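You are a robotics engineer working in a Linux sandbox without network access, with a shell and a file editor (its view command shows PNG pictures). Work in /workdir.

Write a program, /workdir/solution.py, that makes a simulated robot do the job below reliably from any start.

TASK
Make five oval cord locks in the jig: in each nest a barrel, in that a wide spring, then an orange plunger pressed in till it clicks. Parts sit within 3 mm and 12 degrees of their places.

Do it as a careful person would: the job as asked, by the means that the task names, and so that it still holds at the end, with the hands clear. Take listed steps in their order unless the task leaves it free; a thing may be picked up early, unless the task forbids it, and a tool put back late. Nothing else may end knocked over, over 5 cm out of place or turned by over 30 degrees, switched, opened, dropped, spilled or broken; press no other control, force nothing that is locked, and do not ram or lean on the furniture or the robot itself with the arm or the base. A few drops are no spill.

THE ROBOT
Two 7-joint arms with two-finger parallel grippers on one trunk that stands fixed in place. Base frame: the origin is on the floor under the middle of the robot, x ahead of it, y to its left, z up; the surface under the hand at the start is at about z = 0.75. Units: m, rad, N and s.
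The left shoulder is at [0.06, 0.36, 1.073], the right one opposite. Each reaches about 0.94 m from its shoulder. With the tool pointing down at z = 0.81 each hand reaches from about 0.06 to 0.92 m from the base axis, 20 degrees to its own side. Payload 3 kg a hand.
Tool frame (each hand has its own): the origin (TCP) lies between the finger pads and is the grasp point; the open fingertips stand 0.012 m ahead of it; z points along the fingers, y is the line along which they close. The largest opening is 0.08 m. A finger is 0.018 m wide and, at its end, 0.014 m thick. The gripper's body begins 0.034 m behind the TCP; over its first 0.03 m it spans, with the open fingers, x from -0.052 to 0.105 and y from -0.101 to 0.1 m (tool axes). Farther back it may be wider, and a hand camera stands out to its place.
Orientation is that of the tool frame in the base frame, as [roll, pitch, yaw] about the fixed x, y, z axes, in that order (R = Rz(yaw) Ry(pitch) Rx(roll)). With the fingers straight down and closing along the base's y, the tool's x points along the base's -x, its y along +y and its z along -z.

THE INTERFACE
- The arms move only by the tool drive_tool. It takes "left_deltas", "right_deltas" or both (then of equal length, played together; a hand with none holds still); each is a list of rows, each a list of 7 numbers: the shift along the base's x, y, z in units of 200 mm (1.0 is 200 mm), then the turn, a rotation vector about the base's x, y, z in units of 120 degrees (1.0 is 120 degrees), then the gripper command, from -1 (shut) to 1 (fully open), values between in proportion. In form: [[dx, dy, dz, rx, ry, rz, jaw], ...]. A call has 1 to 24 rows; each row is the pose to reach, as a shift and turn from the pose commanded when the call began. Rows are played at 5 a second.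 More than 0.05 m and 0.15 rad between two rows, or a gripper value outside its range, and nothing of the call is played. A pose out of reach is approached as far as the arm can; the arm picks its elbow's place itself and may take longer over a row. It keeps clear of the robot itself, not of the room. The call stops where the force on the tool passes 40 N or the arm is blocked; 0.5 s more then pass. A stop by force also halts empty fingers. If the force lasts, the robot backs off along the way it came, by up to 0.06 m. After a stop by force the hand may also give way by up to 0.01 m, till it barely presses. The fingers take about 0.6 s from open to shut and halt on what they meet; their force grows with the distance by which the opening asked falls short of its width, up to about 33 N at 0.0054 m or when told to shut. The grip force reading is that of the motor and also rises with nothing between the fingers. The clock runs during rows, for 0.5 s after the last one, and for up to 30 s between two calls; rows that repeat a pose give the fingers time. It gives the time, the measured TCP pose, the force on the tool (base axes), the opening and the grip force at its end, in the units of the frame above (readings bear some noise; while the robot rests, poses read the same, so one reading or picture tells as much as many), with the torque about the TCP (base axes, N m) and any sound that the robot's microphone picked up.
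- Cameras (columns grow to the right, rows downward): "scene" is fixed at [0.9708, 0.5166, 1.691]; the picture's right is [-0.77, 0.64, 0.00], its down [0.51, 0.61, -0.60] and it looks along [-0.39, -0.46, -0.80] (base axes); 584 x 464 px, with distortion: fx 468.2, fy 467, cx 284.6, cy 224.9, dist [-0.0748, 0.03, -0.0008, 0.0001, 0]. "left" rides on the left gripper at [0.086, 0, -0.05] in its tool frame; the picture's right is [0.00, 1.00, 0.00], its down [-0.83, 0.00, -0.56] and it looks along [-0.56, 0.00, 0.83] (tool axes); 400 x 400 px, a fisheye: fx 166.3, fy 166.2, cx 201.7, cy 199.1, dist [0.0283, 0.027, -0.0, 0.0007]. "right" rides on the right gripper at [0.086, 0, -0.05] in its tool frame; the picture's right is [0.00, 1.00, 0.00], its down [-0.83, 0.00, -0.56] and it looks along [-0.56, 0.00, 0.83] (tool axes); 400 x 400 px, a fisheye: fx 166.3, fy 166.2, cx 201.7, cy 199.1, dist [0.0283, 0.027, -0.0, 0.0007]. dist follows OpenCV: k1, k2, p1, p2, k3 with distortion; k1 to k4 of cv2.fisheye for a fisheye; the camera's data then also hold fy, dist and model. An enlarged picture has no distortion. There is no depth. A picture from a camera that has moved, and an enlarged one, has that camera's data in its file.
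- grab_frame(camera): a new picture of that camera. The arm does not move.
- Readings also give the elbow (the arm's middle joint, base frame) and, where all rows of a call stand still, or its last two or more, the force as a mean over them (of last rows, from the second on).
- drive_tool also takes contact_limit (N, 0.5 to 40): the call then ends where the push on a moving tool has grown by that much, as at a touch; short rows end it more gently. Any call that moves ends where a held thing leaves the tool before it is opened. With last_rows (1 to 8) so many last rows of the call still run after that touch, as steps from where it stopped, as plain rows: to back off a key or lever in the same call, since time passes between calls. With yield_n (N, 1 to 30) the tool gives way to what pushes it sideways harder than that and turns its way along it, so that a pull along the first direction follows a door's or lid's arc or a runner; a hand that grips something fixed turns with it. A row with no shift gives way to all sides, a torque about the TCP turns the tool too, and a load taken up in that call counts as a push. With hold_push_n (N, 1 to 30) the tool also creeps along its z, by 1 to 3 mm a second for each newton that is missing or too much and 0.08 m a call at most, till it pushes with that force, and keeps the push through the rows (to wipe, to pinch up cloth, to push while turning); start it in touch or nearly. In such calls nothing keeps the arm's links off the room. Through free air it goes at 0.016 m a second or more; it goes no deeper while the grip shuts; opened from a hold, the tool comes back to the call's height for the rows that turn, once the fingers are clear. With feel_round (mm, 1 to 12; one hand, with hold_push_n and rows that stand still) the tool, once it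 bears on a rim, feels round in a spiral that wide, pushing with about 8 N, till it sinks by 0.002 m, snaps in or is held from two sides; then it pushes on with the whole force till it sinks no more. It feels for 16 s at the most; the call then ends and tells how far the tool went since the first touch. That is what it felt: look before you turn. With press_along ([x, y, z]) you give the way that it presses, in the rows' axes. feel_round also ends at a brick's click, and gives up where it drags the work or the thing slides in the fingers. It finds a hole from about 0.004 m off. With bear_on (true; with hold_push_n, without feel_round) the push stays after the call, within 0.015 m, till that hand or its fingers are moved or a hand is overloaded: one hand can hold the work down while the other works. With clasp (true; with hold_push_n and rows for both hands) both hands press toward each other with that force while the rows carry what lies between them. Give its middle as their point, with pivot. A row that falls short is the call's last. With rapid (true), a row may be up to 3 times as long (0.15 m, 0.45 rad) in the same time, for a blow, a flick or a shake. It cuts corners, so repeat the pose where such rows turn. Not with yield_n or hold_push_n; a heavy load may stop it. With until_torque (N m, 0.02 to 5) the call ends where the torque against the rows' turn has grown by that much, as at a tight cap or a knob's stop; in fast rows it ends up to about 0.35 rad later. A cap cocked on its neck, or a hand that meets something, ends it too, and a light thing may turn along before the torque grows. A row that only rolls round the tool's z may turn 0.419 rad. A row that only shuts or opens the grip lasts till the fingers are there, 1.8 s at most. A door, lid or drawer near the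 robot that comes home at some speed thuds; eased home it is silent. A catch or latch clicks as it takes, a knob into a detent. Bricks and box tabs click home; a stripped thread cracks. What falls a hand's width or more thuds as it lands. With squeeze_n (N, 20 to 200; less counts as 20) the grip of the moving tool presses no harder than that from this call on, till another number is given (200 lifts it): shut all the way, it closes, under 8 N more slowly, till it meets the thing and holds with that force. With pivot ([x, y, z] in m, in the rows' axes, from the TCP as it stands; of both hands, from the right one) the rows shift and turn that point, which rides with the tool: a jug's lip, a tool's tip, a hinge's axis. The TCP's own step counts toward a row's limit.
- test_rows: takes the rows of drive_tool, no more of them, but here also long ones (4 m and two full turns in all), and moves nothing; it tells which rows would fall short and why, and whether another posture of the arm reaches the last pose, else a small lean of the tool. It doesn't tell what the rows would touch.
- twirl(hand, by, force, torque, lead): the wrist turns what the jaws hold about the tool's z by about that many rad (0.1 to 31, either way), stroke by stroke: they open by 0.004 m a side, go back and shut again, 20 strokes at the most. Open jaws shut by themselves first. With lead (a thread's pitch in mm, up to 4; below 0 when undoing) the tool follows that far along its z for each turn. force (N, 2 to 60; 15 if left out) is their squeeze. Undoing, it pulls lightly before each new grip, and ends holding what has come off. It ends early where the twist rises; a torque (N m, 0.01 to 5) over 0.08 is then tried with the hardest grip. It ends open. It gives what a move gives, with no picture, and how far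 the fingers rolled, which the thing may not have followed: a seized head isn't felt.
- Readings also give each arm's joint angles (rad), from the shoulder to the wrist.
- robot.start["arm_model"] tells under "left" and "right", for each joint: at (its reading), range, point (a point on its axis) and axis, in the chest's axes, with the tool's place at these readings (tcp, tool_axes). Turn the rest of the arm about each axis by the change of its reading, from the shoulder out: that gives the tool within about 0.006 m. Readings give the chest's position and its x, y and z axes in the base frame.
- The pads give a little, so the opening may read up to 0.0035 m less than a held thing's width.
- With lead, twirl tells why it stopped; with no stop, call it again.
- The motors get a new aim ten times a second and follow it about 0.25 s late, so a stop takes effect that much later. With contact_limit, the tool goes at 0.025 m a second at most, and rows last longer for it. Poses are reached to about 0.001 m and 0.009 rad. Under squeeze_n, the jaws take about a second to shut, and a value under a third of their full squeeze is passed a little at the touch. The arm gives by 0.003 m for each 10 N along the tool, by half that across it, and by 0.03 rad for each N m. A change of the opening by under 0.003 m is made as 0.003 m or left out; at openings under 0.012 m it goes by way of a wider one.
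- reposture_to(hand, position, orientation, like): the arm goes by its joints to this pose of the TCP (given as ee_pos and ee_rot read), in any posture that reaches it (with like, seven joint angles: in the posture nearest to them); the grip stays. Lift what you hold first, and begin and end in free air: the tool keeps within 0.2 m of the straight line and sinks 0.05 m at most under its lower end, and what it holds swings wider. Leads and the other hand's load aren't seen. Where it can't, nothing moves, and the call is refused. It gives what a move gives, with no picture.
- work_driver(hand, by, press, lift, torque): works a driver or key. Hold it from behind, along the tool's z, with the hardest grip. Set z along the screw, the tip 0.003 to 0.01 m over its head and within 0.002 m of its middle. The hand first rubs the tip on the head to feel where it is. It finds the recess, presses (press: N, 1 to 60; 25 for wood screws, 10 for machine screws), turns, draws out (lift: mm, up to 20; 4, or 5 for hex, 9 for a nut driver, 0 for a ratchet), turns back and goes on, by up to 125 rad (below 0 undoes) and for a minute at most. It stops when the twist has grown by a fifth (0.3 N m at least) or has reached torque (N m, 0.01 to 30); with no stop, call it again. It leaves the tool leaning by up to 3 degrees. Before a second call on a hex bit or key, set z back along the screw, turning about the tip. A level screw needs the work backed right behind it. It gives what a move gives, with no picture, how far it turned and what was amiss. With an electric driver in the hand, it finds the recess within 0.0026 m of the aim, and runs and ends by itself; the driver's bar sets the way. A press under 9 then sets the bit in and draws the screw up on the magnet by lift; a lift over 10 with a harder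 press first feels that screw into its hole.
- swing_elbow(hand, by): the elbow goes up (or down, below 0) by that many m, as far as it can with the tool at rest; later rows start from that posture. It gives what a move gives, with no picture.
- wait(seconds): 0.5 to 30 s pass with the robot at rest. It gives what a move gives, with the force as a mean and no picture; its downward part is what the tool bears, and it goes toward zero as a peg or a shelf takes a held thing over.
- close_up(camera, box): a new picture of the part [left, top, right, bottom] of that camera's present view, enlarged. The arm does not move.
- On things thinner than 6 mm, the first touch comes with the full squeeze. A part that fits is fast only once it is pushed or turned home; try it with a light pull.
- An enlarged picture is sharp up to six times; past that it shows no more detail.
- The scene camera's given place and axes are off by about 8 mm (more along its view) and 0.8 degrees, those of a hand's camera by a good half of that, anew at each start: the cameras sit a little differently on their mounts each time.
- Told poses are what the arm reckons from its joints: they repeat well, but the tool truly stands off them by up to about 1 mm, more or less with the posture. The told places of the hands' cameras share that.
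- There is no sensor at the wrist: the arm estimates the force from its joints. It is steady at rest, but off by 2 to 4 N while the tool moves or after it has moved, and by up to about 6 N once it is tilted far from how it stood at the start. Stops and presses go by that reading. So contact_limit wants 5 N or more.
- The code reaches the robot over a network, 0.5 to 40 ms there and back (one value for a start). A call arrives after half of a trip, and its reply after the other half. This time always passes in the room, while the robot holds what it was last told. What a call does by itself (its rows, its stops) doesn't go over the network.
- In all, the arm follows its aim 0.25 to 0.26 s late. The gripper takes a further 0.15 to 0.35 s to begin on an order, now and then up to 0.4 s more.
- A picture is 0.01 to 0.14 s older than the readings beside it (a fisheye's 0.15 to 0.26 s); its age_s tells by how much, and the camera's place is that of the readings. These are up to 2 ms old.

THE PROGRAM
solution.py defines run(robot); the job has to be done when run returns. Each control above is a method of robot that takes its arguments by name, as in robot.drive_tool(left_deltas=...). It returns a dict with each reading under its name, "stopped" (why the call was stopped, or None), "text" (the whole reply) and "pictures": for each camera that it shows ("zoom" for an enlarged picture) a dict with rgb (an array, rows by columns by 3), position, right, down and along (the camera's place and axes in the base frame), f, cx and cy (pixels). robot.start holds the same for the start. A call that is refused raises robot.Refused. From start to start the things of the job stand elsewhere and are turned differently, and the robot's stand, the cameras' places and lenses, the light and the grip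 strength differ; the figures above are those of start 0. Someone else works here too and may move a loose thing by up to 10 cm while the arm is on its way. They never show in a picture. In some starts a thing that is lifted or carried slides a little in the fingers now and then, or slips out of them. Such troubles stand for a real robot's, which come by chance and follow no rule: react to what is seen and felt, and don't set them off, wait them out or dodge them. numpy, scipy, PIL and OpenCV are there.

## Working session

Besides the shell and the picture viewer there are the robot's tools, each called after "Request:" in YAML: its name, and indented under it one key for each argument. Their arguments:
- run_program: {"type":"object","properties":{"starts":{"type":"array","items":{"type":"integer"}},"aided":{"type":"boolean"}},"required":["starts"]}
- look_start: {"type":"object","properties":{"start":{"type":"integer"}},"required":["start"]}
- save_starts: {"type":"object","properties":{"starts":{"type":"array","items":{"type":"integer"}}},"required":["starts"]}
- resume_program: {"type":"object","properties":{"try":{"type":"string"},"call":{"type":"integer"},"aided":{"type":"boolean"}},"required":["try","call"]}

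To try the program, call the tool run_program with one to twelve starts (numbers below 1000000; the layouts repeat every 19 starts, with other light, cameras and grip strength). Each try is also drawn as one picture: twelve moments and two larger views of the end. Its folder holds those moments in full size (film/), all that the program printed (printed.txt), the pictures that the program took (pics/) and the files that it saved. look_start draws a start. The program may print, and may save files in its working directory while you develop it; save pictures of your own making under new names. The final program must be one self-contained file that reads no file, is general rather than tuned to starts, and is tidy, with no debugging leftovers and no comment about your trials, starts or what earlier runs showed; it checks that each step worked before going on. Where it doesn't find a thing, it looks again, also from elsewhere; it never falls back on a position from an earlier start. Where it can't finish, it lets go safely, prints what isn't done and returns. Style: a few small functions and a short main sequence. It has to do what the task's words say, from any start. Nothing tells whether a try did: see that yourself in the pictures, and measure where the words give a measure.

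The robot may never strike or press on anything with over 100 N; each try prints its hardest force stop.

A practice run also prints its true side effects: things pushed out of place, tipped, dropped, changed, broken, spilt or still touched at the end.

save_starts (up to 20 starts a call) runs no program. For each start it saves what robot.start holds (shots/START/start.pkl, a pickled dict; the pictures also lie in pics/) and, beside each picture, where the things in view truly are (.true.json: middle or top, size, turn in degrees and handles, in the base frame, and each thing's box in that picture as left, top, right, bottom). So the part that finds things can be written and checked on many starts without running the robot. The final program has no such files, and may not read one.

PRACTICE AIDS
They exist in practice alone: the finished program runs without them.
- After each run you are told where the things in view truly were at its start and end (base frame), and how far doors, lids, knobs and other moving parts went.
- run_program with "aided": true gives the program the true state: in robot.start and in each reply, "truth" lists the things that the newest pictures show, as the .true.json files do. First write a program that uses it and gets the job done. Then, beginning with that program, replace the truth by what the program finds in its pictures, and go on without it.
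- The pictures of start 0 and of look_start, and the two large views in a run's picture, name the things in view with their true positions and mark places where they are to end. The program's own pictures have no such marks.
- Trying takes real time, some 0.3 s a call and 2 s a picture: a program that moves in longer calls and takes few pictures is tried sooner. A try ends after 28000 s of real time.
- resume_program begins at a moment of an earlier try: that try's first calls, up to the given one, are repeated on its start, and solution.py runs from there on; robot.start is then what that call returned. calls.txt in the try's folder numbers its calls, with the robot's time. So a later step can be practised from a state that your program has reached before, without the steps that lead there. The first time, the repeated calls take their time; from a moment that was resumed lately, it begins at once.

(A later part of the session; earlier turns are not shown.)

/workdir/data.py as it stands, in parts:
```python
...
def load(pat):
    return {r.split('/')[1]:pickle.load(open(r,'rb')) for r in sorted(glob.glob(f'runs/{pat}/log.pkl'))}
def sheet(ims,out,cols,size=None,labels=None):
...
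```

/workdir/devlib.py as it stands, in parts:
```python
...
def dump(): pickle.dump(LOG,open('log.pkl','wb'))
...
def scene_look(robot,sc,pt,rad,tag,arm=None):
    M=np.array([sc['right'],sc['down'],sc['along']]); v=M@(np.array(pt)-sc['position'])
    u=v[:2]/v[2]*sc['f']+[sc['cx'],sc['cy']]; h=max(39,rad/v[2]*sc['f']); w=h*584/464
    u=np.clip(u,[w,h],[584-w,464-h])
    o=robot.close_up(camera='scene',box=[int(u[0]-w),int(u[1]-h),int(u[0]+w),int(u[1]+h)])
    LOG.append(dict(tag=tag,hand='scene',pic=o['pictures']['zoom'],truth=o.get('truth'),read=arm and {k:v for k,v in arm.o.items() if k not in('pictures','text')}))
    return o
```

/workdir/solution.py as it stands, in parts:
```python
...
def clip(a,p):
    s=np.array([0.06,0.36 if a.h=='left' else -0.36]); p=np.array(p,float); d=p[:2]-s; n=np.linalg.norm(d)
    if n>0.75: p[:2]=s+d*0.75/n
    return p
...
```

View /workdir/pics/a.png

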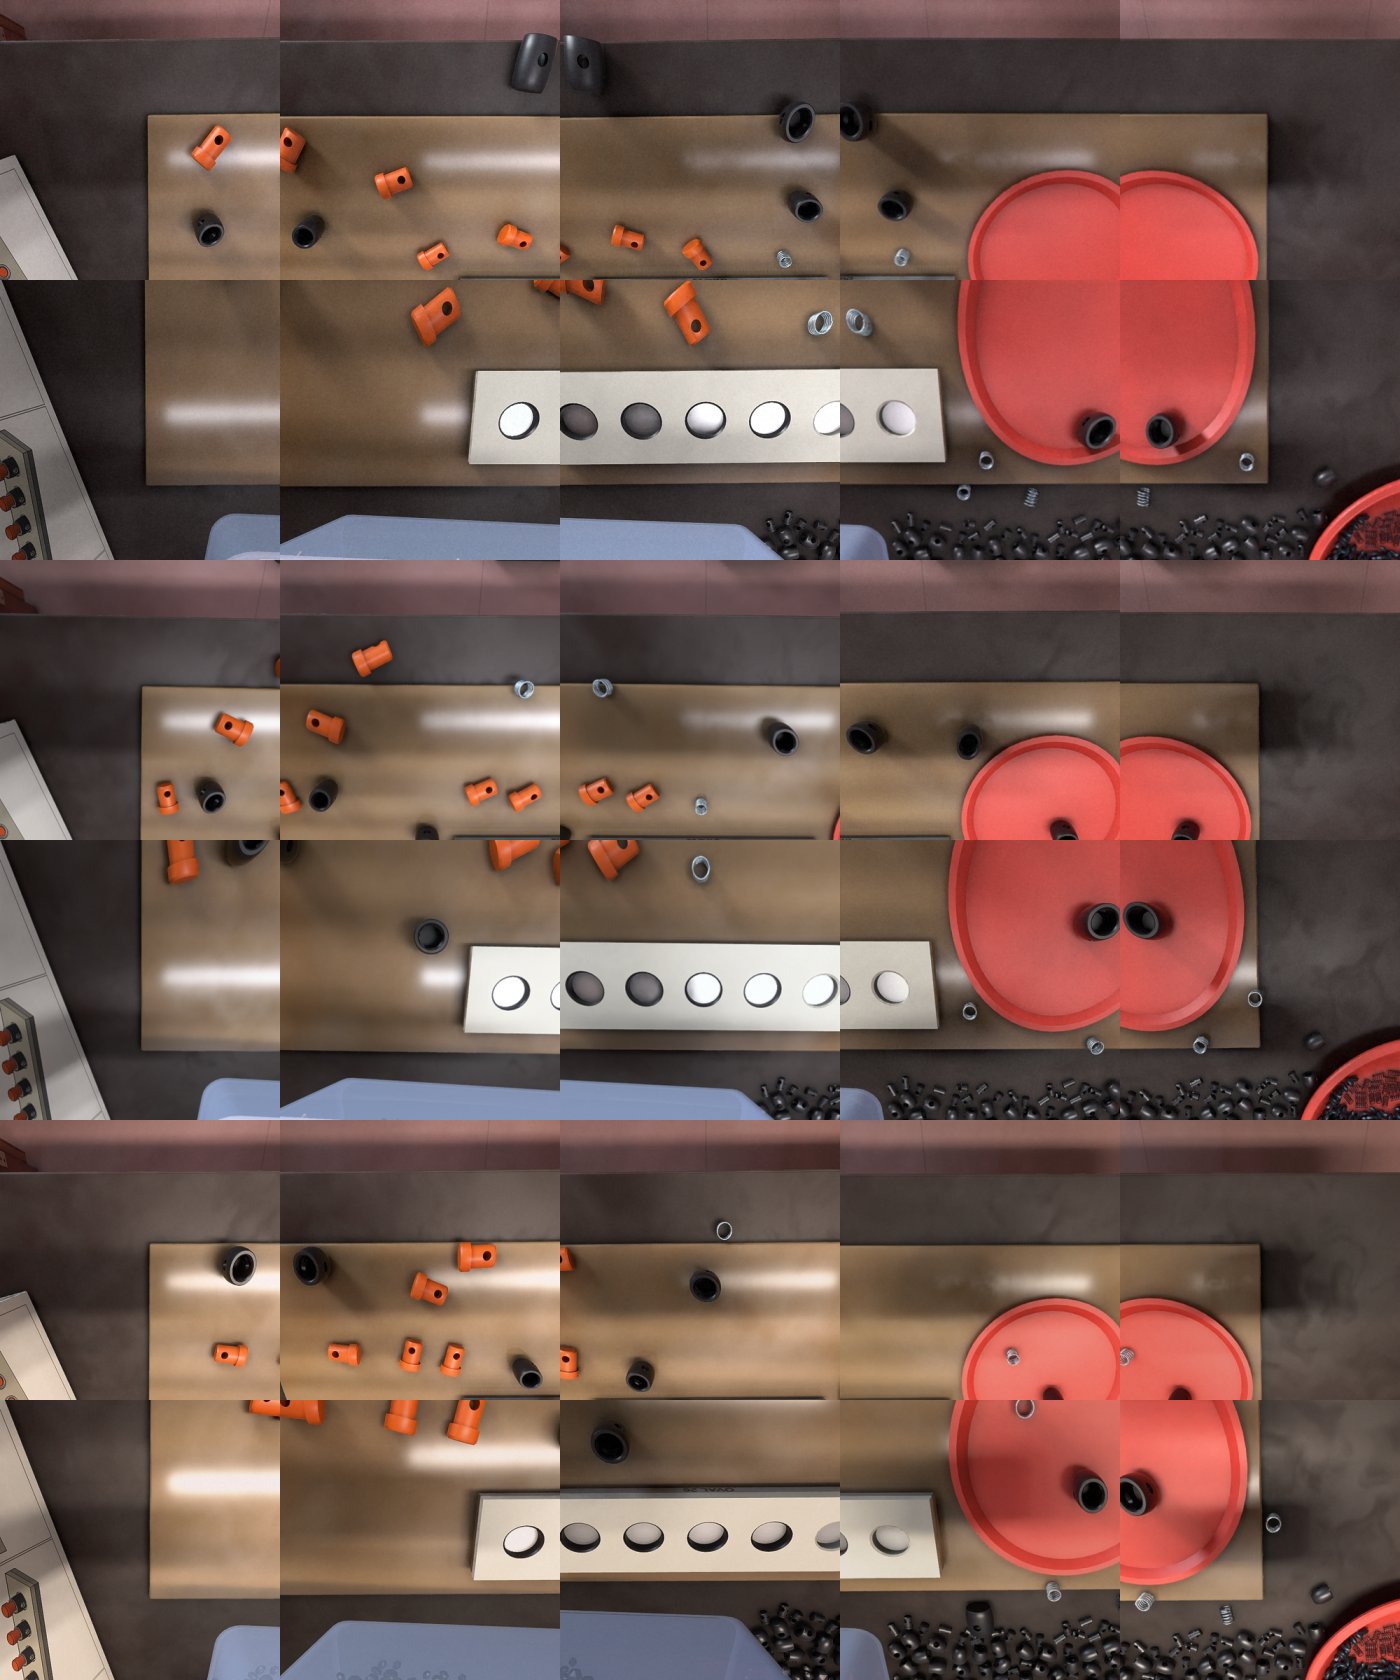

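View /workdir/pics/b.png

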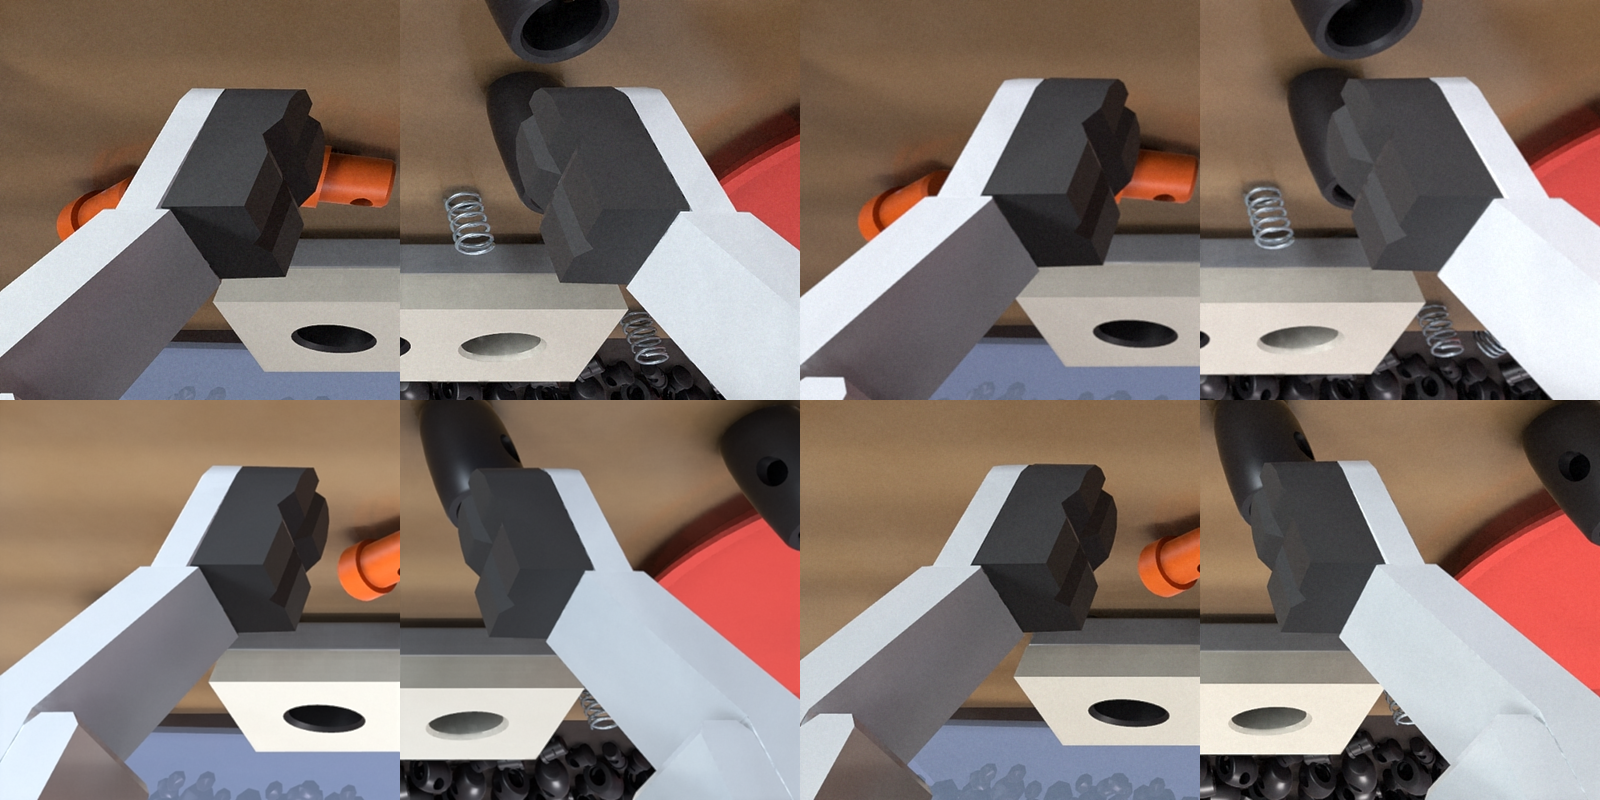

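```bash
cd /workdir; cat > dv.py <<'E'
import numpy as np, cv2
from scipy.spatial.transform import Rotation as Rot
from scipy.optimize import least_squares
MM=1e-3
class View:
    def __init__(s,pic,mount=np.zeros(6)):
        s.pic=pic; s.rgb=pic['rgb']; s.f=pic['f']; s.pp=np.array([pic['cx'],pic['cy']])
        s.R0=Rot.from_matrix(np.array([pic['right'],pic['down'],pic['along']]).T).as_matrix(); s.c0=np.array(pic['position']); s.mount(mount)
        im=cv2.GaussianBlur(np.log(s.rgb.astype(np.float32)+40),(0,0),1.0)
        s.g=[cv2.Sobel(im,-1,*d,ksize=3)/8 for d in((1,0),(0,1))]
    def mount(s,m):
        s.R=s.R0@Rot.from_rotvec(m[3:]).as_matrix(); s.c=s.c0+s.R0@m[:3]
    def project(s,P):
        q=(P-s.c)@s.R; return q[...,:2]/q[...,2:]*s.f+s.pp
    def edges(s,uv,n):
        m=uv.astype(np.float32)
        gx,gy=[cv2.remap(g,m,None,cv2.INTER_LINEAR) for g in s.g]
        nx,ny=n[:,None,0,None],n[:,None,1,None]
        return np.maximum(np.linalg.norm(gx*nx+gy*ny,axis=2)-np.linalg.norm(gx*ny-gy*nx,axis=2),0)
    def match(s,P,T,r):
        uv=s.project(P); t=s.project(P+T*1e-4)-uv; n=np.c_[-t[:,1],t[:,0]]; n/=np.linalg.norm(n,axis=1)[:,None]+1e-12
        k=np.arange(-r-1,r+1.01,1.0)
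        e=s.edges(uv[:,None]+k[:,None]*n[:,None],n)
        a,b,c=e[:,:-2],e[:,1:-1],e[:,2:]
        sc=b/(b+0.03)*(b>=a)*(b>=c)*np.exp(-0.5*(k[1:-1]/r)**2)
        j=sc.argmax(1);i=np.arange(len(j)); a,b,c=a[i,j],b[i,j],c[i,j]
        d=k[1:-1][j]+np.clip(0.5*(c-a)/(2*b-a-c+1e-9),-.5,.5)
        return uv+d[:,None]*n,n,sc[i,j]
def ring(a,b,z,n=32,c=(0,0)):
    t=(np.arange(n)+.3)*2*np.pi/n
    return np.c_[c[0]+a*np.cos(t),c[1]+b*np.sin(t),z+0*t,-a*np.sin(t)/a,b*np.cos(t)/a,0*t]
def line(p,q,n):
    p,q=np.array(p,float),np.array(q,float); t=(np.arange(n)[:,None]+.5)/n
    return np.c_[p+t*(q-p),0*t+(q-p)/np.linalg.norm(q-p)]
def draw(v,P,sc=1,col=(0,255,0),im=None):
    if im is None: im=cv2.resize(v.rgb,None,fx=sc,fy=sc,interpolation=cv2.INTER_CUBIC)
    for u in (v.project(P)+.5)*sc-.5:
        x,y=np.round(u).astype(int)
        if 0<=x<im.shape[1] and 0<=y<im.shape[0]: im[y,x]=col
    return im
E
cat > calj.py <<'E'
from dv import *; from data import *
np.set_printoptions(precision=2,suppress=True,linewidth=170)
D=load('007*'); out={}
def jig(q):
    a,b,w,l,p=q
    C=[(w,l,0),(-w,l,0),(-w,-l,0),(w,-l,0)]
    return np.vstack([ring(a,b,0,24,(0,k*p)) for k in range(-2,3)]+[line(C[i],C[(i+1)%4],30 if i%2 else 10) for i in range(4)])
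for r,L in D.items():
  for h in('right','left'):
    V=[View(e['pic']) for e in L if e['tag']=='jig' and e['hand']==h]; J=L[-1]['J']
    x=np.r_[np.zeros(6),np.zeros(4),11.5,14,30,125,45]
    def pts(x):
        M=jig(x[10:]); R=Rot.from_euler('z',x[9],degrees=True)
        for v in V: v.mount(np.r_[x[:3]*MM,np.radians(x[3:6])])
        return R.apply(M[:,:3]*MM)+J+x[6:9]*MM,R.apply(M[:,3:])
    x0=x.copy()
    for rr in(9,6,4,3,2,1.5,1.5):
        P,T=pts(x); ms=[v.match(P,T,rr) for v in V]
        def res(x):
            P,T=pts(x); return np.concatenate([((v.project(P)-u)*n).sum(1)*w for v,(u,n,w) in zip(V,ms)]+[(x-x0)[10:]*(30 if rr>3 else .1)*[1,1,1,1,1e4]])
        s=least_squares(res,x,loss='cauchy',f_scale=rr/5); x=s.x
    print(r[4:],h[0],x[:3],x[3:6],'jig',x[6:10],x[10:],'res %.2f'%np.median(abs(s.fun[abs(s.fun)>0])))
    out[r,h]=np.r_[x[:3]*MM,np.radians(x[3:6])]
pickle.dump(out,open('mounts.pkl','wb'))
E
python3 calj.py
```

```text
start19 r [2.2  0.84 4.55] [-0.45 -0.29  0.1 ] jig [ 0.22 -0.68 -2.33 -0.21] [ 11.99  14.21  29.73 123.06  45.  ] res 0.26
start19 l [ 1.62 -1.33  5.7 ] [-0.15  0.19 -0.1 ] jig [-1.09  1.32 -0.42 -0.07] [ 11.74  14.12  29.96 123.28  45.  ] res 0.28
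start23 r [-0.09 -2.61 10.62] [-0.11 -0.42  0.39] jig [-0.7  -1.55 -2.21 -0.25] [ 12.07  14.35  29.71 122.93  45.  ] res 0.23
start23 l [-3.03 -0.42  8.86] [-0.07  0.08  0.25] jig [-3.16 -1.39  0.24 -0.2 ] [ 10.96  14.02  31.02 123.32  45.  ] res 0.34
start24 r [ 1.03 -3.81  2.75] [ 0.03 -0.02  0.16] jig [ 0.48 -0.88 -1.33 -0.15] [ 11.56  13.73  30.18 123.58  45.  ] res 0.31
start24 l [ 1.3  -0.69  0.46] [ 0.43  0.36 -0.63] jig [-0.52  2.31 -0.87 -0.02] [ 11.74  14.14  29.91 123.17  45.  ] res 0.28
start27 r [ 1.61 -3.06 -1.75] [-0.01  0.46 -0.35] jig [-0.61 -0.61 -1.28 -0.13] [ 11.87  14.07  29.83 123.03  45.  ] res 0.27
start27 l [ 4.81 -2.59  0.02] [-0.1   0.17  0.15] jig [-1.22  1.9  -1.55  0.03] [ 11.91  14.14  29.78 122.88  45.  ] res 0.25
start29 r [3.22 0.43 1.42] [0.25 0.5  0.21] jig [-1.67 -0.43 -0.7  -0.19] [ 10.91  14.15  31.33 123.5   45.  ] res 0.33
start29 l [-3.41  1.37  5.14] [-0.17 -0.63  0.01] jig [-2.72  1.16 -0.3  -0.32] [ 10.91  14.17  31.17 123.29  45.  ] res 0.34
start32 r [-2.22 -4.17  3.47] [-0.04 -0.25  0.13] jig [-1.25 -1.52 -1.84  0.12] [ 12.09  14.24  29.68 122.84  45.  ] res 0.22
start32 l [ 3.33 -0.44  3.03] [ 0.6  -0.05  0.38] jig [-0.34 -1.52 -1.29 -0.11] [ 11.91  14.19  29.65 122.85  45.  ] res 0.30
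```

```bash
cd /workdir; sed -i 's/11.5,14,30,125,45\]/12,14.4,30,125,46]/; s/for rr in(9,6,4,3,2,1.5,1.5)/for rr in(12,12,9,9,6,6,4,4,3,3,2,2,1.5,1.5)/; s/\[1,1,1,1,1e4\]/[1,1,1,1e4,1]/' calj.py; cat >> calj.py <<'E'
P,T=pts(x); sheet([draw(v,P,1.5) for v in V],'pics/a.png',3)
E
python3 calj.py
```

```text
start19 r [2.3  1.99 0.41] [-0.57 -0.24  0.08] jig [ 0.63  0.32 -0.56 -0.18] [ 12.11  14.55  30.11 125.    45.91] res 0.20
start19 l [ 1.05 -0.47  1.98] [-0.27  0.31 -0.14] jig [-0.58  0.59  1.03  0.01] [ 11.85  14.32  30.34 125.    45.83] res 0.20
start23 r [ 0.06 -1.41  6.19] [-0.25 -0.39  0.42] jig [-0.28 -0.53 -0.13 -0.29] [ 12.23  14.69  30.13 125.    45.93] res 0.18
start23 l [-3.62  0.46  5.71] [-0.15  0.21  0.2 ] jig [-1.68 -1.97  1.24 -0.16] [ 11.8   14.23  30.4  125.    45.81] res 0.21
start24 r [ 1.12 -2.96 -0.47] [-0.07  0.    0.18] jig [ 0.77 -0.17  0.22 -0.17] [ 11.7   14.04  30.47 125.    45.77] res 0.25
start24 l [ 0.67  0.2  -3.57] [ 0.3   0.47 -0.67] jig [0.03 1.49 0.67 0.06] [ 11.88  14.38  30.32 125.    45.84] res 0.20
start27 r [ 2.09 -1.97 -6.07] [-0.12  0.4  -0.31] jig [-0.09  0.37  0.49 -0.2 ] [ 11.93  14.37  30.24 125.    45.85] res 0.22
start27 l [ 4.25 -1.47 -4.6 ] [-0.23  0.28  0.11] jig [-0.64  0.97  0.3   0.11] [ 12.03  14.53  30.22 125.    45.91] res 0.17
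start29 r [ 4.14  4.11 -2.49] [0.38 0.05 0.66] jig [ 0.28 -0.67  2.39 -0.81] [ 11.29  14.31  31.46 125.    45.94] res 0.27
start29 l [-4.06  1.93  2.17] [-0.29 -0.44 -0.14] jig [-0.75  0.66  0.19 -0.2 ] [ 11.96  14.48  30.23 125.    45.96] res 0.16
start32 r [-1.77 -3.23 -0.87] [-0.16 -0.35  0.26] jig [-0.51 -0.6  -0.26 -0.07] [ 12.23  14.62  30.13 125.    45.96] res 0.18
start32 l [ 2.06 -0.13 -1.31] [0.4  0.27 0.23] jig [ 0.72 -2.33 -0.43  0.16] [ 12.06  14.48  30.18 125.    45.95] res 0.25
```

```bash
cd /workdir; cat > calf.py <<'E'
from dv import *; from data import *
np.set_printoptions(precision=2,suppress=True,linewidth=170)
D=load('007*'); MJ=pickle.load(open('mounts.pkl','rb'))
SEG=np.array([[7.8,1.5,12, 7.8,12,12],[8.8,9.3,-5.5, 8.8,9.3,9],[8.8,14,-5.5, 8.8,14,9],[8,8.2,-6.6, -8,8.2,-6.6],[-8.8,.5,-6.3, -8.8,7.5,-6.3],[9,16,-8, 9.8,21,-16],[-9,9,-8, -9.8,14,-17]])
def model(S,w,side):
    M=np.vstack([line(s[:3],s[3:],10) for s in S]); M[:,1]+=w*500; M[:,[1,4]]*=side; M[:,:3]*=MM; return M
cams=[]
for r,L in D.items():
  for h in('right','left'):
    E=[e for e in L if e['tag']=='finger' and e['hand']==h]
    V=[View(e['pic']) for e in E]
    # put the views in the tool frame
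    for v in V:
        a=np.arctan2(.5617,.8274); v.R0=np.array([[0,1,0],[-np.cos(a),0,-np.sin(a)],[-np.sin(a),0,np.cos(a)]]).T; v.c0=np.array([.0868,0,-.0501])
    cams.append(dict(k=(r,h),V=V,w=E[0]['read'][h+'_grip_width'],m=np.r_[MJ[r,h][:3]*1e3,np.degrees(MJ[r,h][3:])],JV=[View(e['pic']) for e in L if e['tag']=='jig' and e['hand']==h],J=L[-1]['J']))
def setm(V,m):
    for v in V: v.mount(np.r_[m[:3]*MM,np.radians(m[3:])])
def fm(c,S,m,rr):
    setm(c['V'],m); return [v.match(*np.hsplit(model(S,c['w'],s),2),rr) for v,s in zip(c['V'],(-1,1))]
def fr(c,S,m,ms):
    setm(c['V'],m); return np.concatenate([((v.project(model(S,c['w'],s)[:,:3])-u)*n).sum(1)*w for v,s,(u,n,w) in zip(c['V'],(-1,1),ms)])
if __name__=='__main__':
  T=[]
  for L in D.values():
    for e in L[:-1]:
        if e['tag'] in('jig','finger'):
            h=e['hand'];R=Rot.from_euler('xyz',e['read'][h+'_ee_rot']); T.append(np.r_[R.inv().apply(e['pic']['position']-e['read'][h+'_ee_pos'])*1e3,R.inv().apply(e['pic']['along'])*1e3,R.inv().apply(e['pic']['right'])*1e3])
  print(np.mean(T,0),np.std(T,0))
  ims=[]
  for c in cams:
    m=c['m'].copy()
    for rr in(20,15,10,8,6,6):
        ms=fm(c,SEG,m,rr); s=least_squares(lambda m:np.r_[fr(c,SEG,m,ms),(m-c['m'])[3:]*100],m,loss='soft_l1',f_scale=rr/4); m=s.x
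    print(c['k'],m-c['m'],np.median(abs(s.fun)))
    ims+=[draw(v,model(SEG,c['w'],s)[:,:3]) for v,s in zip(c['V'],(-1,1))]
  sheet([cv2.resize(i,None,fx=2,fy=2,interpolation=0) for i in ims[4:6]],'pics/a.png',2)
E
python3 calf.py
```

```text
[  86.24    0.18  -50.13 -562.52   -0.49  826.78   -0.44 1000.      0.29] [0.66 0.75 0.52 0.8  1.14 0.55 0.94 0.03 1.08]
('007_start19', 'right') [-0.28  1.32 -0.77  0.    0.    0.  ] 0.7699014734923136
('007_start19', 'left') [-0.14  0.44 -0.04  0.   -0.   -0.  ] 0.7724084962176048
('007_start23', 'right') [-0.23  0.91 -0.1   0.   -0.01 -0.02] 0.608194026212458
('007_start23', 'left') [ 0.16  0.2  -0.52 -0.   -0.01 -0.05] 0.7672347824410364
('007_start24', 'right') [-0.36  0.49  0.12 -0.   -0.   -0.  ] 0.5231588790426088
('007_start24', 'left') [-0.26  0.7  -0.46 -0.    0.    0.  ] 0.4527208081523256
('007_start27', 'right') [-0.4   0.36  0.02 -0.   -0.   -0.  ] 0.6176039832756304
('007_start27', 'left') [-0.39  0.69 -0.35 -0.    0.    0.01] 0.5798638614342226
('007_start29', 'right') [ 0.15 -1.65  1.23 -0.   -0.01 -0.13] 0.8521923774029521
('007_start29', 'left') [-0.01  1.05 -0.88 -0.   -0.01 -0.01] 0.6548333113304333
('007_start32', 'right') [-0.07  1.16 -0.14 -0.   -0.   -0.01] 0.5791256732393597
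('007_start32', 'left') [ 0.19 -0.09  0.69  0.    0.    0.  ] 0.6512111014426409
```

View /workdir/pics/a.png

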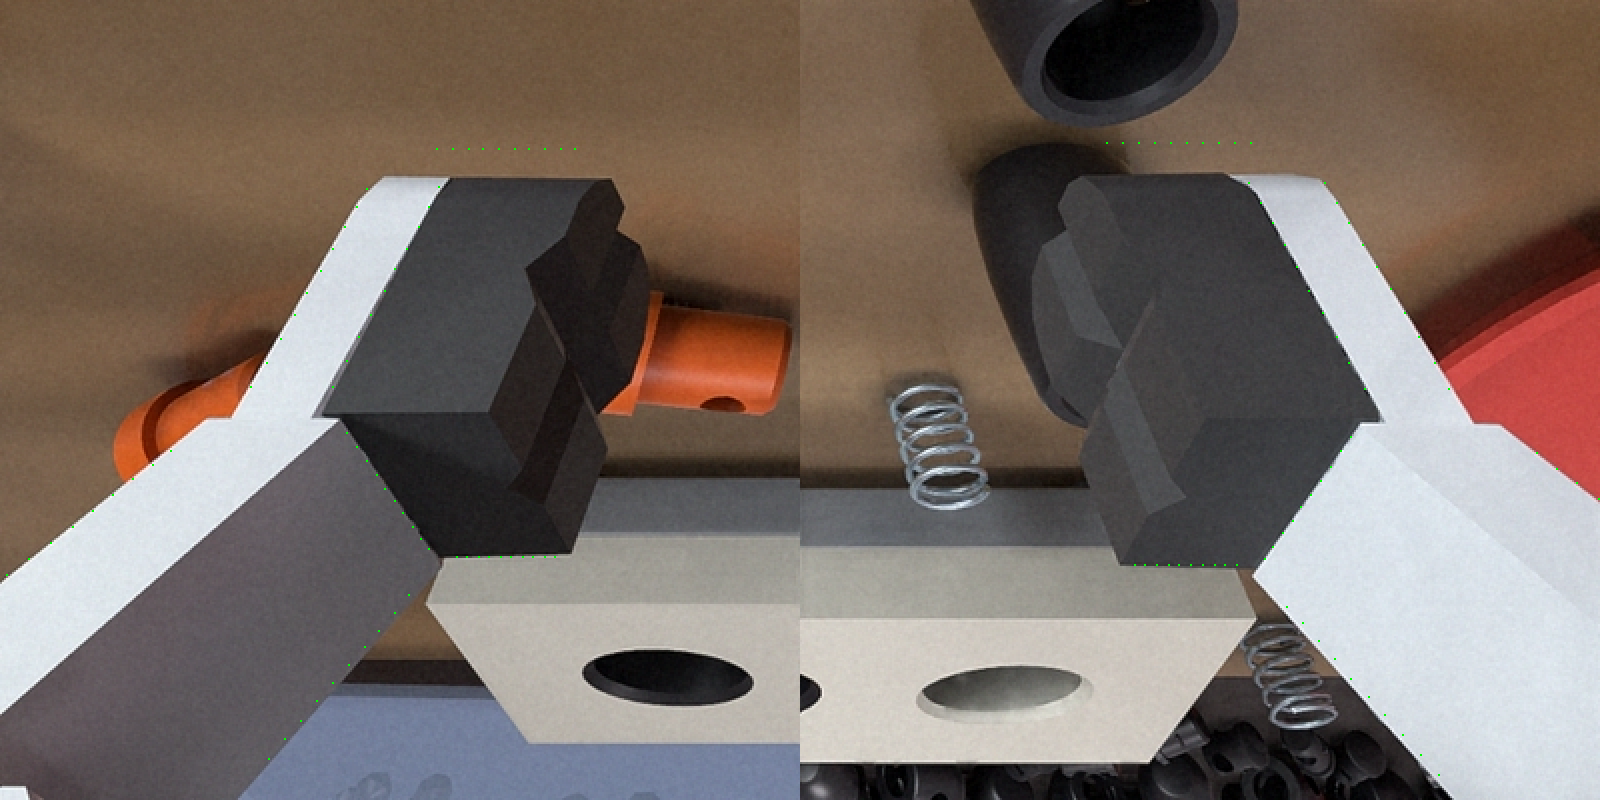

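```bash
cd /workdir; python3 - <<'E'
from dv import *; from data import *
np.set_printoptions(precision=2,suppress=True,linewidth=170)
D=load('007*')
for r,L in list(D.items())[:3]:
  for h in('right','left'):
    T=[]
    for e in L[:-1]:
        if e['tag'] in('jig','finger','survey') and e['hand']==h:
            R=Rot.from_euler('xyz',e['read'][h+'_ee_rot']); T.append(np.r_[R.inv().apply(e['pic']['position']-e['read'][h+'_ee_pos'])*1e3,R.inv().apply(e['pic']['along'])*1e3,R.inv().apply(e['pic']['right'])*1e3])
    print(r,h,np.mean(T,0),np.std(T,0))
print(np.array(T))
E
```

```text
007_start19 right [  85.71    0.12  -49.71 -561.71    0.12  827.34    0.52 1000.      0.18] [0.37 0.4  0.1  0.76 0.99 0.54 0.76 0.02 0.93]
007_start19 left [  86.16    0.75  -50.56 -561.79   -0.48  827.29    0.38 1000.01    0.83] [0.52 0.68 0.07 0.88 0.65 0.62 0.54 0.01 0.63]
007_start23 right [  86.78    0.25  -49.61 -563.24   -1.8   826.29   -1.17  999.99    1.38] [0.59 0.39 0.19 0.98 1.04 0.66 0.46 0.03 1.33]
007_start23 left [  87.     -0.6   -50.7  -562.97   -1.85  826.47   -1.17 1000.01    1.45] [0.7  0.56 0.21 0.59 1.52 0.4  0.77 0.03 1.48]
007_start24 right [  85.62    0.32  -49.4  -562.57   -0.49  826.76   -1.13 1000.01   -0.19] [0.37 0.47 0.22 0.57 0.53 0.38 0.71 0.01 0.57]
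007_start24 left [  86.15    1.04  -50.57 -562.58   -0.54  826.74   -1.08 1000.02   -0.07] [0.67 0.92 0.17 0.54 0.6  0.39 0.52 0.02 0.68]
[[  85.9     1.58  -50.7  -562.6    -0.76  826.8    -0.91 1000.      0.39]
 [  87.71    0.24  -50.49 -562.42    0.2   826.87   -0.95 1000.08   -0.79]
 [  84.72    0.65  -50.35 -562.11   -1.6   827.01   -1.81 1000.03    0.76]
 [  86.62   -1.54  -50.55 -561.54    0.53  827.54   -1.72 1000.06   -1.8 ]
 [  86.13    1.58  -50.18 -563.19   -1.37  826.3    -1.29 1000.      0.69]
 [  85.9     1.44  -50.67 -562.95   -0.26  826.43   -0.31 1000.      0.09]
 [  85.9     1.44  -50.67 -562.95   -0.26  826.43   -0.31 1000.      0.09]
 [  85.96    1.55  -50.76 -563.03   -0.23  826.41   -0.48 1000.02   -0.01]
 [  86.3     1.58  -50.51 -563.11   -0.63  826.41   -1.31 1000.01   -0.09]
 [  86.1     1.68  -50.68 -561.75   -0.93  827.33   -1.6  1000.01    0.01]
 [  86.4     1.24  -50.67 -562.74   -0.67  826.63   -1.21 1000.01   -0.1 ]]
```

```bash
cd /workdir; cat >> dv.py <<'E'
_a=np.arctan2(.5622,.8270); CAMR=np.array([[0,1,0],[-np.cos(_a),0,-np.sin(_a)],[-np.sin(_a),0,np.cos(_a)]]).T; CAMP=np.array([.086,0,-.05])
def tview(e,m=np.zeros(6)):
    v=View(e['pic']); h=e['hand']; R=Rot.from_euler('xyz',e['read'][h+'_ee_rot']).as_matrix()
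    v.R0=R@CAMR; v.c0=e['read'][h+'_ee_pos']+R@CAMP; v.mount(m); return v
E
sed -i "s/View(e\['pic'\])/tview(e)/; s/12,14.4,30,125,46/12.2,14.6,30,125,46/" calj.py; python3 calj.py
```

```text
start19 r [ 2.15  2.82 -0.17] [-0.46 -0.15 -0.03] jig [ 0.13  0.35  0.47 -0.1 ] [ 12.14  14.49  30.13 125.    45.88] res 0.20
start19 l [ 1.26 -0.21  1.77] [-0.25  0.25 -0.26] jig [-0.25 -0.46  0.8   0.07] [ 11.9   14.34  30.32 125.    45.78] res 0.22
start23 r [-0.34 -0.38  5.13] [-0.15 -0.26  0.28] jig [ 0.15 -0.07  1.64 -0.06] [ 12.24  14.67  30.12 125.    45.94] res 0.16
start23 l [-3.75 -0.48  5.66] [-0.28  0.3  -0.02] jig [-0.56 -0.48  0.27  0.1 ] [ 11.82  14.26  30.38 125.    45.79] res 0.20
start24 r [ 0.69 -2.15 -1.09] [0.04 0.06 0.17] jig [-0.11 -0.57  1.4  -0.08] [ 11.79  14.16  30.54 125.    45.81] res 0.29
start24 l [ 0.87  0.65 -4.56] [ 0.3   0.34 -0.51] jig [-0.45 -0.13  1.14 -0.1 ] [ 11.84  14.35  30.3  125.    45.81] res 0.21
start27 r [ 1.74 -2.98 -5.17] [-0.13  0.52 -0.42] jig [-0.44  0.15 -0.8  -0.02] [ 11.94  14.35  30.23 125.    45.85] res 0.24
start27 l [ 4.3  -1.24 -5.66] [-0.29  0.26  0.14] jig [-0.58  0.31  0.9   0.11] [ 12.04  14.46  30.22 125.    45.85] res 0.17
start29 r [ 3.74  4.07 -3.19] [0.33 0.2  0.52] jig [-0.11 -1.25  3.39 -0.68] [ 11.3   14.33  31.39 125.    45.88] res 0.27
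start29 l [-4.27  1.97  1.86] [-0.31 -0.37 -0.17] jig [ 0.2  -0.05 -0.13 -0.14] [ 11.89  14.45  30.26 125.    45.91] res 0.15
start32 r [-1.65 -2.69 -1.72] [-0.17 -0.38  0.21] jig [-0.41  0.5   0.98 -0.01] [ 12.23  14.61  30.13 125.    45.96] res 0.17
start32 l [ 1.3  -0.29 -1.34] [ 0.42  0.56 -0.03] jig [ 0.51 -0.99 -1.07  0.55] [ 12.04  14.5   30.19 125.    45.95] res 0.23
```

View /workdir/pics/a.png

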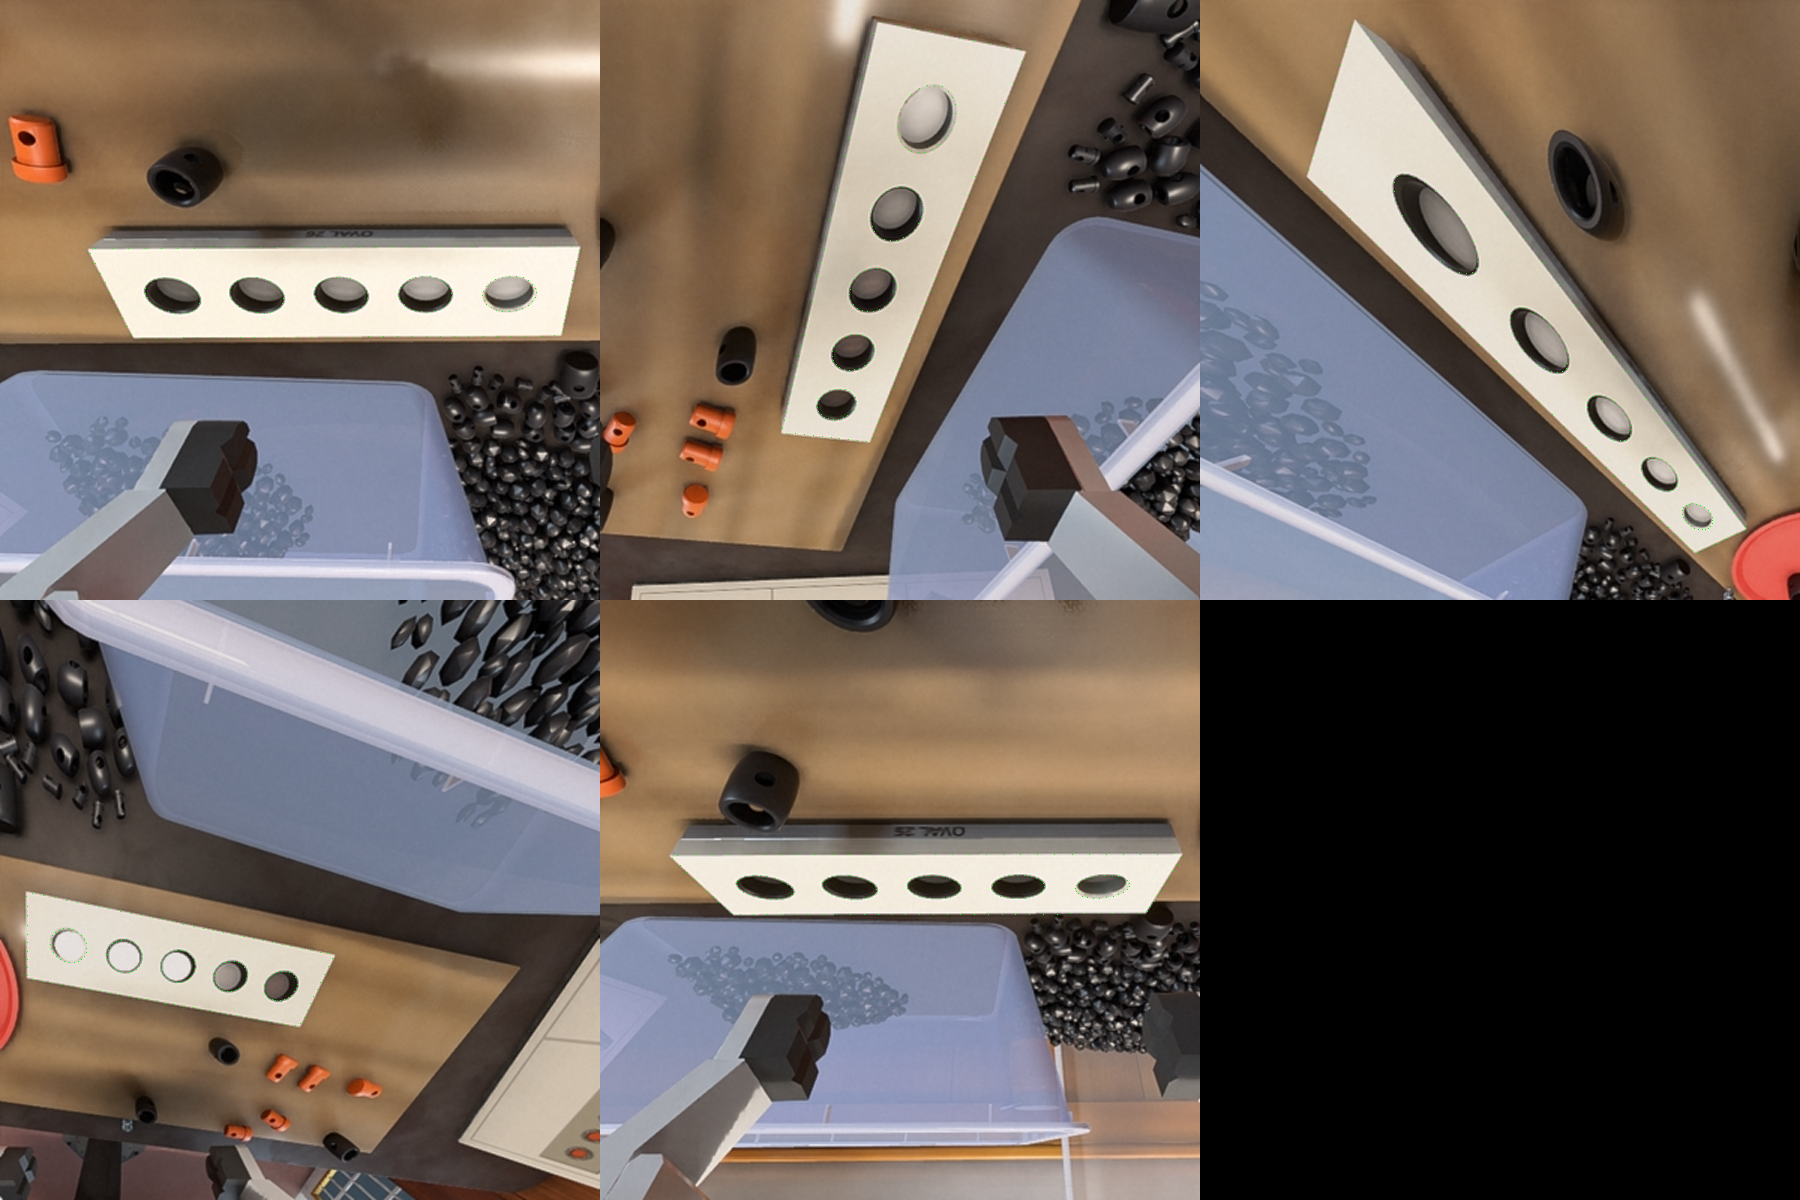

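```bash
cd /workdir; python3 - <<'E'
s=open('dv.py').read()
s=s.replace("np.log(s.rgb.astype(np.float32)+40)","s.rgb.astype(np.float32)/120")
open('dv.py','w').write(s)
s=open('calj.py').read()
s=s.replace("+[(x-x0)[10:]","+[(x[6:10]-[0,0,-0.3,0])*1000,(x-x0)[10:]")
open('calj.py','w').write(s)
E
python3 calj.py
cat > calf2.py <<'E'
import calf
from calf import *
S=SEG.copy(); S[0]=[7.8,1.5,10.5,7.8,12,10.5]
for c in cams:
    for v in c['V']: v.R0=CAMR; v.c0=CAMP
    c['x']=c['m'].copy()
def fit_cam(c,S,rrs,wr):
    m=c['x']
    for rr in rrs:
        ms=fm(c,S,m,rr); s=least_squares(lambda m:np.r_[fr(c,S,m,ms),(m-c['m'])[3:]*wr],m,loss='soft_l1',f_scale=rr/4); m=s.x
    c['x']=m; return np.median(abs(s.fun))
for c in cams: fit_cam(c,S,(20,15,10,8),100)
S0=S.copy()
for rr in(12,8,5,4,3):
    MS=[fm(c,S,c['x'],rr) for c in cams]
    def res(x):
        S=x[:S0.size].reshape(S0.shape); X=x[S0.size:].reshape(-1,6)
        pr=(X-[c['m'] for c in cams])/[.4,.4,.5,.1,.1,.1]
        rob=lambda r:r/np.sqrt(1+abs(r)/(rr/4))
        return np.concatenate([rob(fr(c,S,m,ms)) for c,m,ms in zip(cams,X,MS)]+[pr.ravel()*.5,np.median(pr,0)*0,pr.mean(0)*300,(S-S0).ravel()*2])
    s=least_squares(res,np.r_[S.ravel(),np.ravel([c['x'] for c in cams])],max_nfev=6)
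    S=s.x[:S0.size].reshape(S0.shape)
    for c,m in zip(cams,s.x[S0.size:].reshape(-1,6)): c['x']=m
print(S)
for c in cams:
    r=fit_cam(c,S,(3,3),0.01); print(c['k'],c['x'],c['x']-c['m'],'%.2f'%r)
pickle.dump((S,{c['k']:np.r_[c['x'][:3]*MM,np.radians(c['x'][3:])] for c in cams}),open('fingers.pkl','wb'))
E
python3 calf2.py
```

```text
start19 r [1.64 2.45 0.93] [-0.4  -0.04 -0.06] jig [ 0.   0.  -0.3 -0. ] [ 12.22  14.65  30.08 125.    45.79] res 0.24
start19 l [ 1.57 -0.6   2.98] [-0.19  0.25 -0.29] jig [-0.  -0.  -0.3  0. ] [ 11.99  14.5   30.16 125.    45.86] res 0.22
start23 r [-0.57 -0.45  5.08] [-0.17 -0.18  0.23] jig [0.   0.   1.73 0.  ] [ 12.27  14.69  30.11 125.    45.96] res 0.16
start23 l [-3.88 -0.54  6.11] [-0.26  0.42 -0.07] jig [-0.  -0.  -0.3  0. ] [ 11.97  14.52  30.12 125.    46.01] res 0.31
start24 r [ 0.92 -2.56 -1.91] [-0.1   0.09  0.1 ] jig [-0.  -0.   1.4  0. ] [ 12.01  14.4   30.46 125.    46.03] res 0.25
start24 l [ 0.84 -0.02 -3.52] [ 0.32  0.41 -0.62] jig [-0.   0.  -0.3  0. ] [ 12.    14.53  30.2  125.    45.89] res 0.22
start27 r [ 2.21 -2.35 -5.82] [-0.11  0.34 -0.37] jig [-0.   0.  -0.3 -0. ] [ 12.03  14.65  30.27 125.    45.94] res 0.29
start27 l [ 3.87 -1.49 -5.3 ] [-0.24  0.37  0.19] jig [-0.   0.  -0.3  0. ] [ 12.13  14.6   30.1  125.    45.92] res 0.26
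start29 r [ 3.12  0.68 -1.27] [0.17 0.65 0.03] jig [-0.  -0.  -0.3  0. ] [ 11.99  14.52  30.13 125.    46.03] res 0.24
start29 l [-3.95  1.44  2.03] [-0.38 -0.44 -0.21] jig [ 0.  -0.  -0.3 -0. ] [ 12.02  14.58  30.26 125.    45.94] res 0.17
start32 r [-1.51 -2.98 -0.52] [-0.08 -0.52  0.27] jig [-0.   0.  -0.3 -0. ] [ 12.27  14.65  30.1  125.    45.92] res 0.26
start32 l [ 2.79  0.78 -0.19] [0.62 0.24 0.15] jig [-0.  -0.  -0.3  0. ] [ 12.05  14.58  29.95 125.    45.9 ] res 0.37
[[  7.62   1.5   10.32   7.7   12.    10.36]
 [  8.83   9.39  -5.49   8.76   9.35   9.  ]
 [  9.    14.09  -5.5    8.95  14.     9.  ]
 [  8.     8.01  -6.12  -8.     7.9   -6.2 ]
 [ -8.54   0.51  -5.78  -8.66   7.51  -5.92]
 [  9.14  16.34  -7.8    9.68  21.19 -15.91]
 [ -9.11   8.96  -8.02  -9.78  14.05 -16.99]]
('007_start19', 'right') [ 1.56  2.41 -0.47 -0.53 -0.04 -0.01] [-0.08 -0.05 -1.39 -0.12  0.01  0.05] 0.13
('007_start19', 'left') [ 1.35 -0.67  1.75 -0.04  0.1  -0.05] [-0.22 -0.06 -1.23  0.15 -0.14  0.24] 0.19
('007_start23', 'right') [-0.2  -1.43  5.96 -0.18 -0.43  0.34] [ 0.38 -0.98  0.88 -0.01 -0.25  0.11] 0.16
('007_start23', 'left') [-3.48 -0.59  5.26 -0.31  0.15  0.04] [ 0.4  -0.05 -0.85 -0.05 -0.27  0.11] 0.10
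('007_start24', 'right') [ 1.04 -3.35 -0.42  0.   -0.12  0.23] [ 0.12 -0.79  1.49  0.11 -0.21  0.12] 0.15
('007_start24', 'left') [ 0.81  0.09 -4.1   0.41  0.31 -0.58] [-0.03  0.11 -0.58  0.08 -0.1   0.04] 0.14
('007_start27', 'right') [ 1.79 -2.52 -6.1  -0.07  0.36 -0.29] [-0.41 -0.17 -0.27  0.04  0.02  0.08] 0.10
('007_start27', 'left') [ 4.43 -1.64 -4.99 -0.16  0.08  0.3 ] [ 0.55 -0.15  0.32  0.08 -0.29  0.11] 0.13
('007_start29', 'right') [ 3.06  1.28 -1.28  0.29  0.48  0.15] [-0.06  0.61 -0.    0.12 -0.18  0.12] 0.10
('007_start29', 'left') [-4.42  1.82  1.34 -0.4  -0.35 -0.33] [-0.46  0.39 -0.69 -0.02  0.09 -0.12] 0.10
('007_start32', 'right') [-1.88  1.35  3.06  1.2   0.91 -0.77] [-0.37  4.33  3.59  1.28  1.43 -1.03] 0.18
('007_start32', 'left') [ 2.52 -0.31 -2.63  0.32  0.14  0.27] [-0.26 -1.09 -2.44 -0.3  -0.09  0.13] 0.17
```

```bash
cd /workdir; python3 - <<'E'
from dv import *; from data import *
np.set_printoptions(precision=2,suppress=True,linewidth=170)
L=pickle.load(open('runs/004_start3/log.pkl','rb'))
def scale(e,p): 
    pic=e['pic']; return pic['f']/((np.array(p)-pic['position'])@pic['along'])/1000
e=L[0]; s=scale(e,[.35,-.09,1.17]); print('scale',s)
g=e['pic']['rgb'].astype(float).mean(2)
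def ext(row,th):
    i=np.where(row<th)[0]; a,b=i[0],i[-1]
    return a-(th-row[a])/(row[a-1]-row[a]), b+(th-row[b])/(row[b+1]-row[b])
for y in list(range(155,266,8))+[266,268,269,270,271]:
    try: a,b=ext(g[y,200:390],65); print(y,'%.2f'%((b-a)/s),end='; ')
    except Exception: pass
g=L[2]['pic']['rgb'].astype(float).mean(2); s=scale(L[2],[.35,-.09,1.112]); print('\nscale',s)
for y in range(342,412,6):
    try: a,b=ext(g[y,140:250],65); print(y,'%.2f'%((b-a)/s),end='; ')
    except Exception: pass
c=lambda i,x,y:cv2.resize(L[i]['pic']['rgb'][y:y+210,x:x+210],None,fx=3,fy=3,interpolation=cv2.INTER_CUBIC)
L6=pickle.load(open('runs/006_start3/log.pkl','rb'))
L3=pickle.load(open('runs/003_start3/log.pkl','rb'))
gam=lambda im:(255*(im/255)**0.5).astype(np.uint8)
sheet([c(0,190,75),c(6,185,80),c(14,115,80),cv2.resize(L6[1]['pic']['rgb'][20:300,30:310],(630,630)),gam(cv2.resize(L3[10]['pic']['rgb'][60:300,65:305],(630,630))),gam(cv2.resize(L[5]['pic']['rgb'][40:250,60:270],(630,630)))],'pics/a.png',3)
E
```

```text
scale 6.077589922841548
155 24.74; 163 24.80; 171 24.83; 179 24.90; 187 25.04; 195 25.02; 203 24.83; 211 24.71; 219 24.55; 227 24.40; 235 24.22; 243 23.73; 251 23.16; 259 22.64; 266 22.23; 268 21.80; 269 21.46; 270 21.14; 271 20.81; 
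scale 3.1477375483917993
342 19.89; 348 19.76; 354 19.77; 360 19.93; 366 20.29; 372 20.04; 378 19.85; 384 19.70; 390 19.30; 396 18.65; 402 17.99; 408 15.12; 
```

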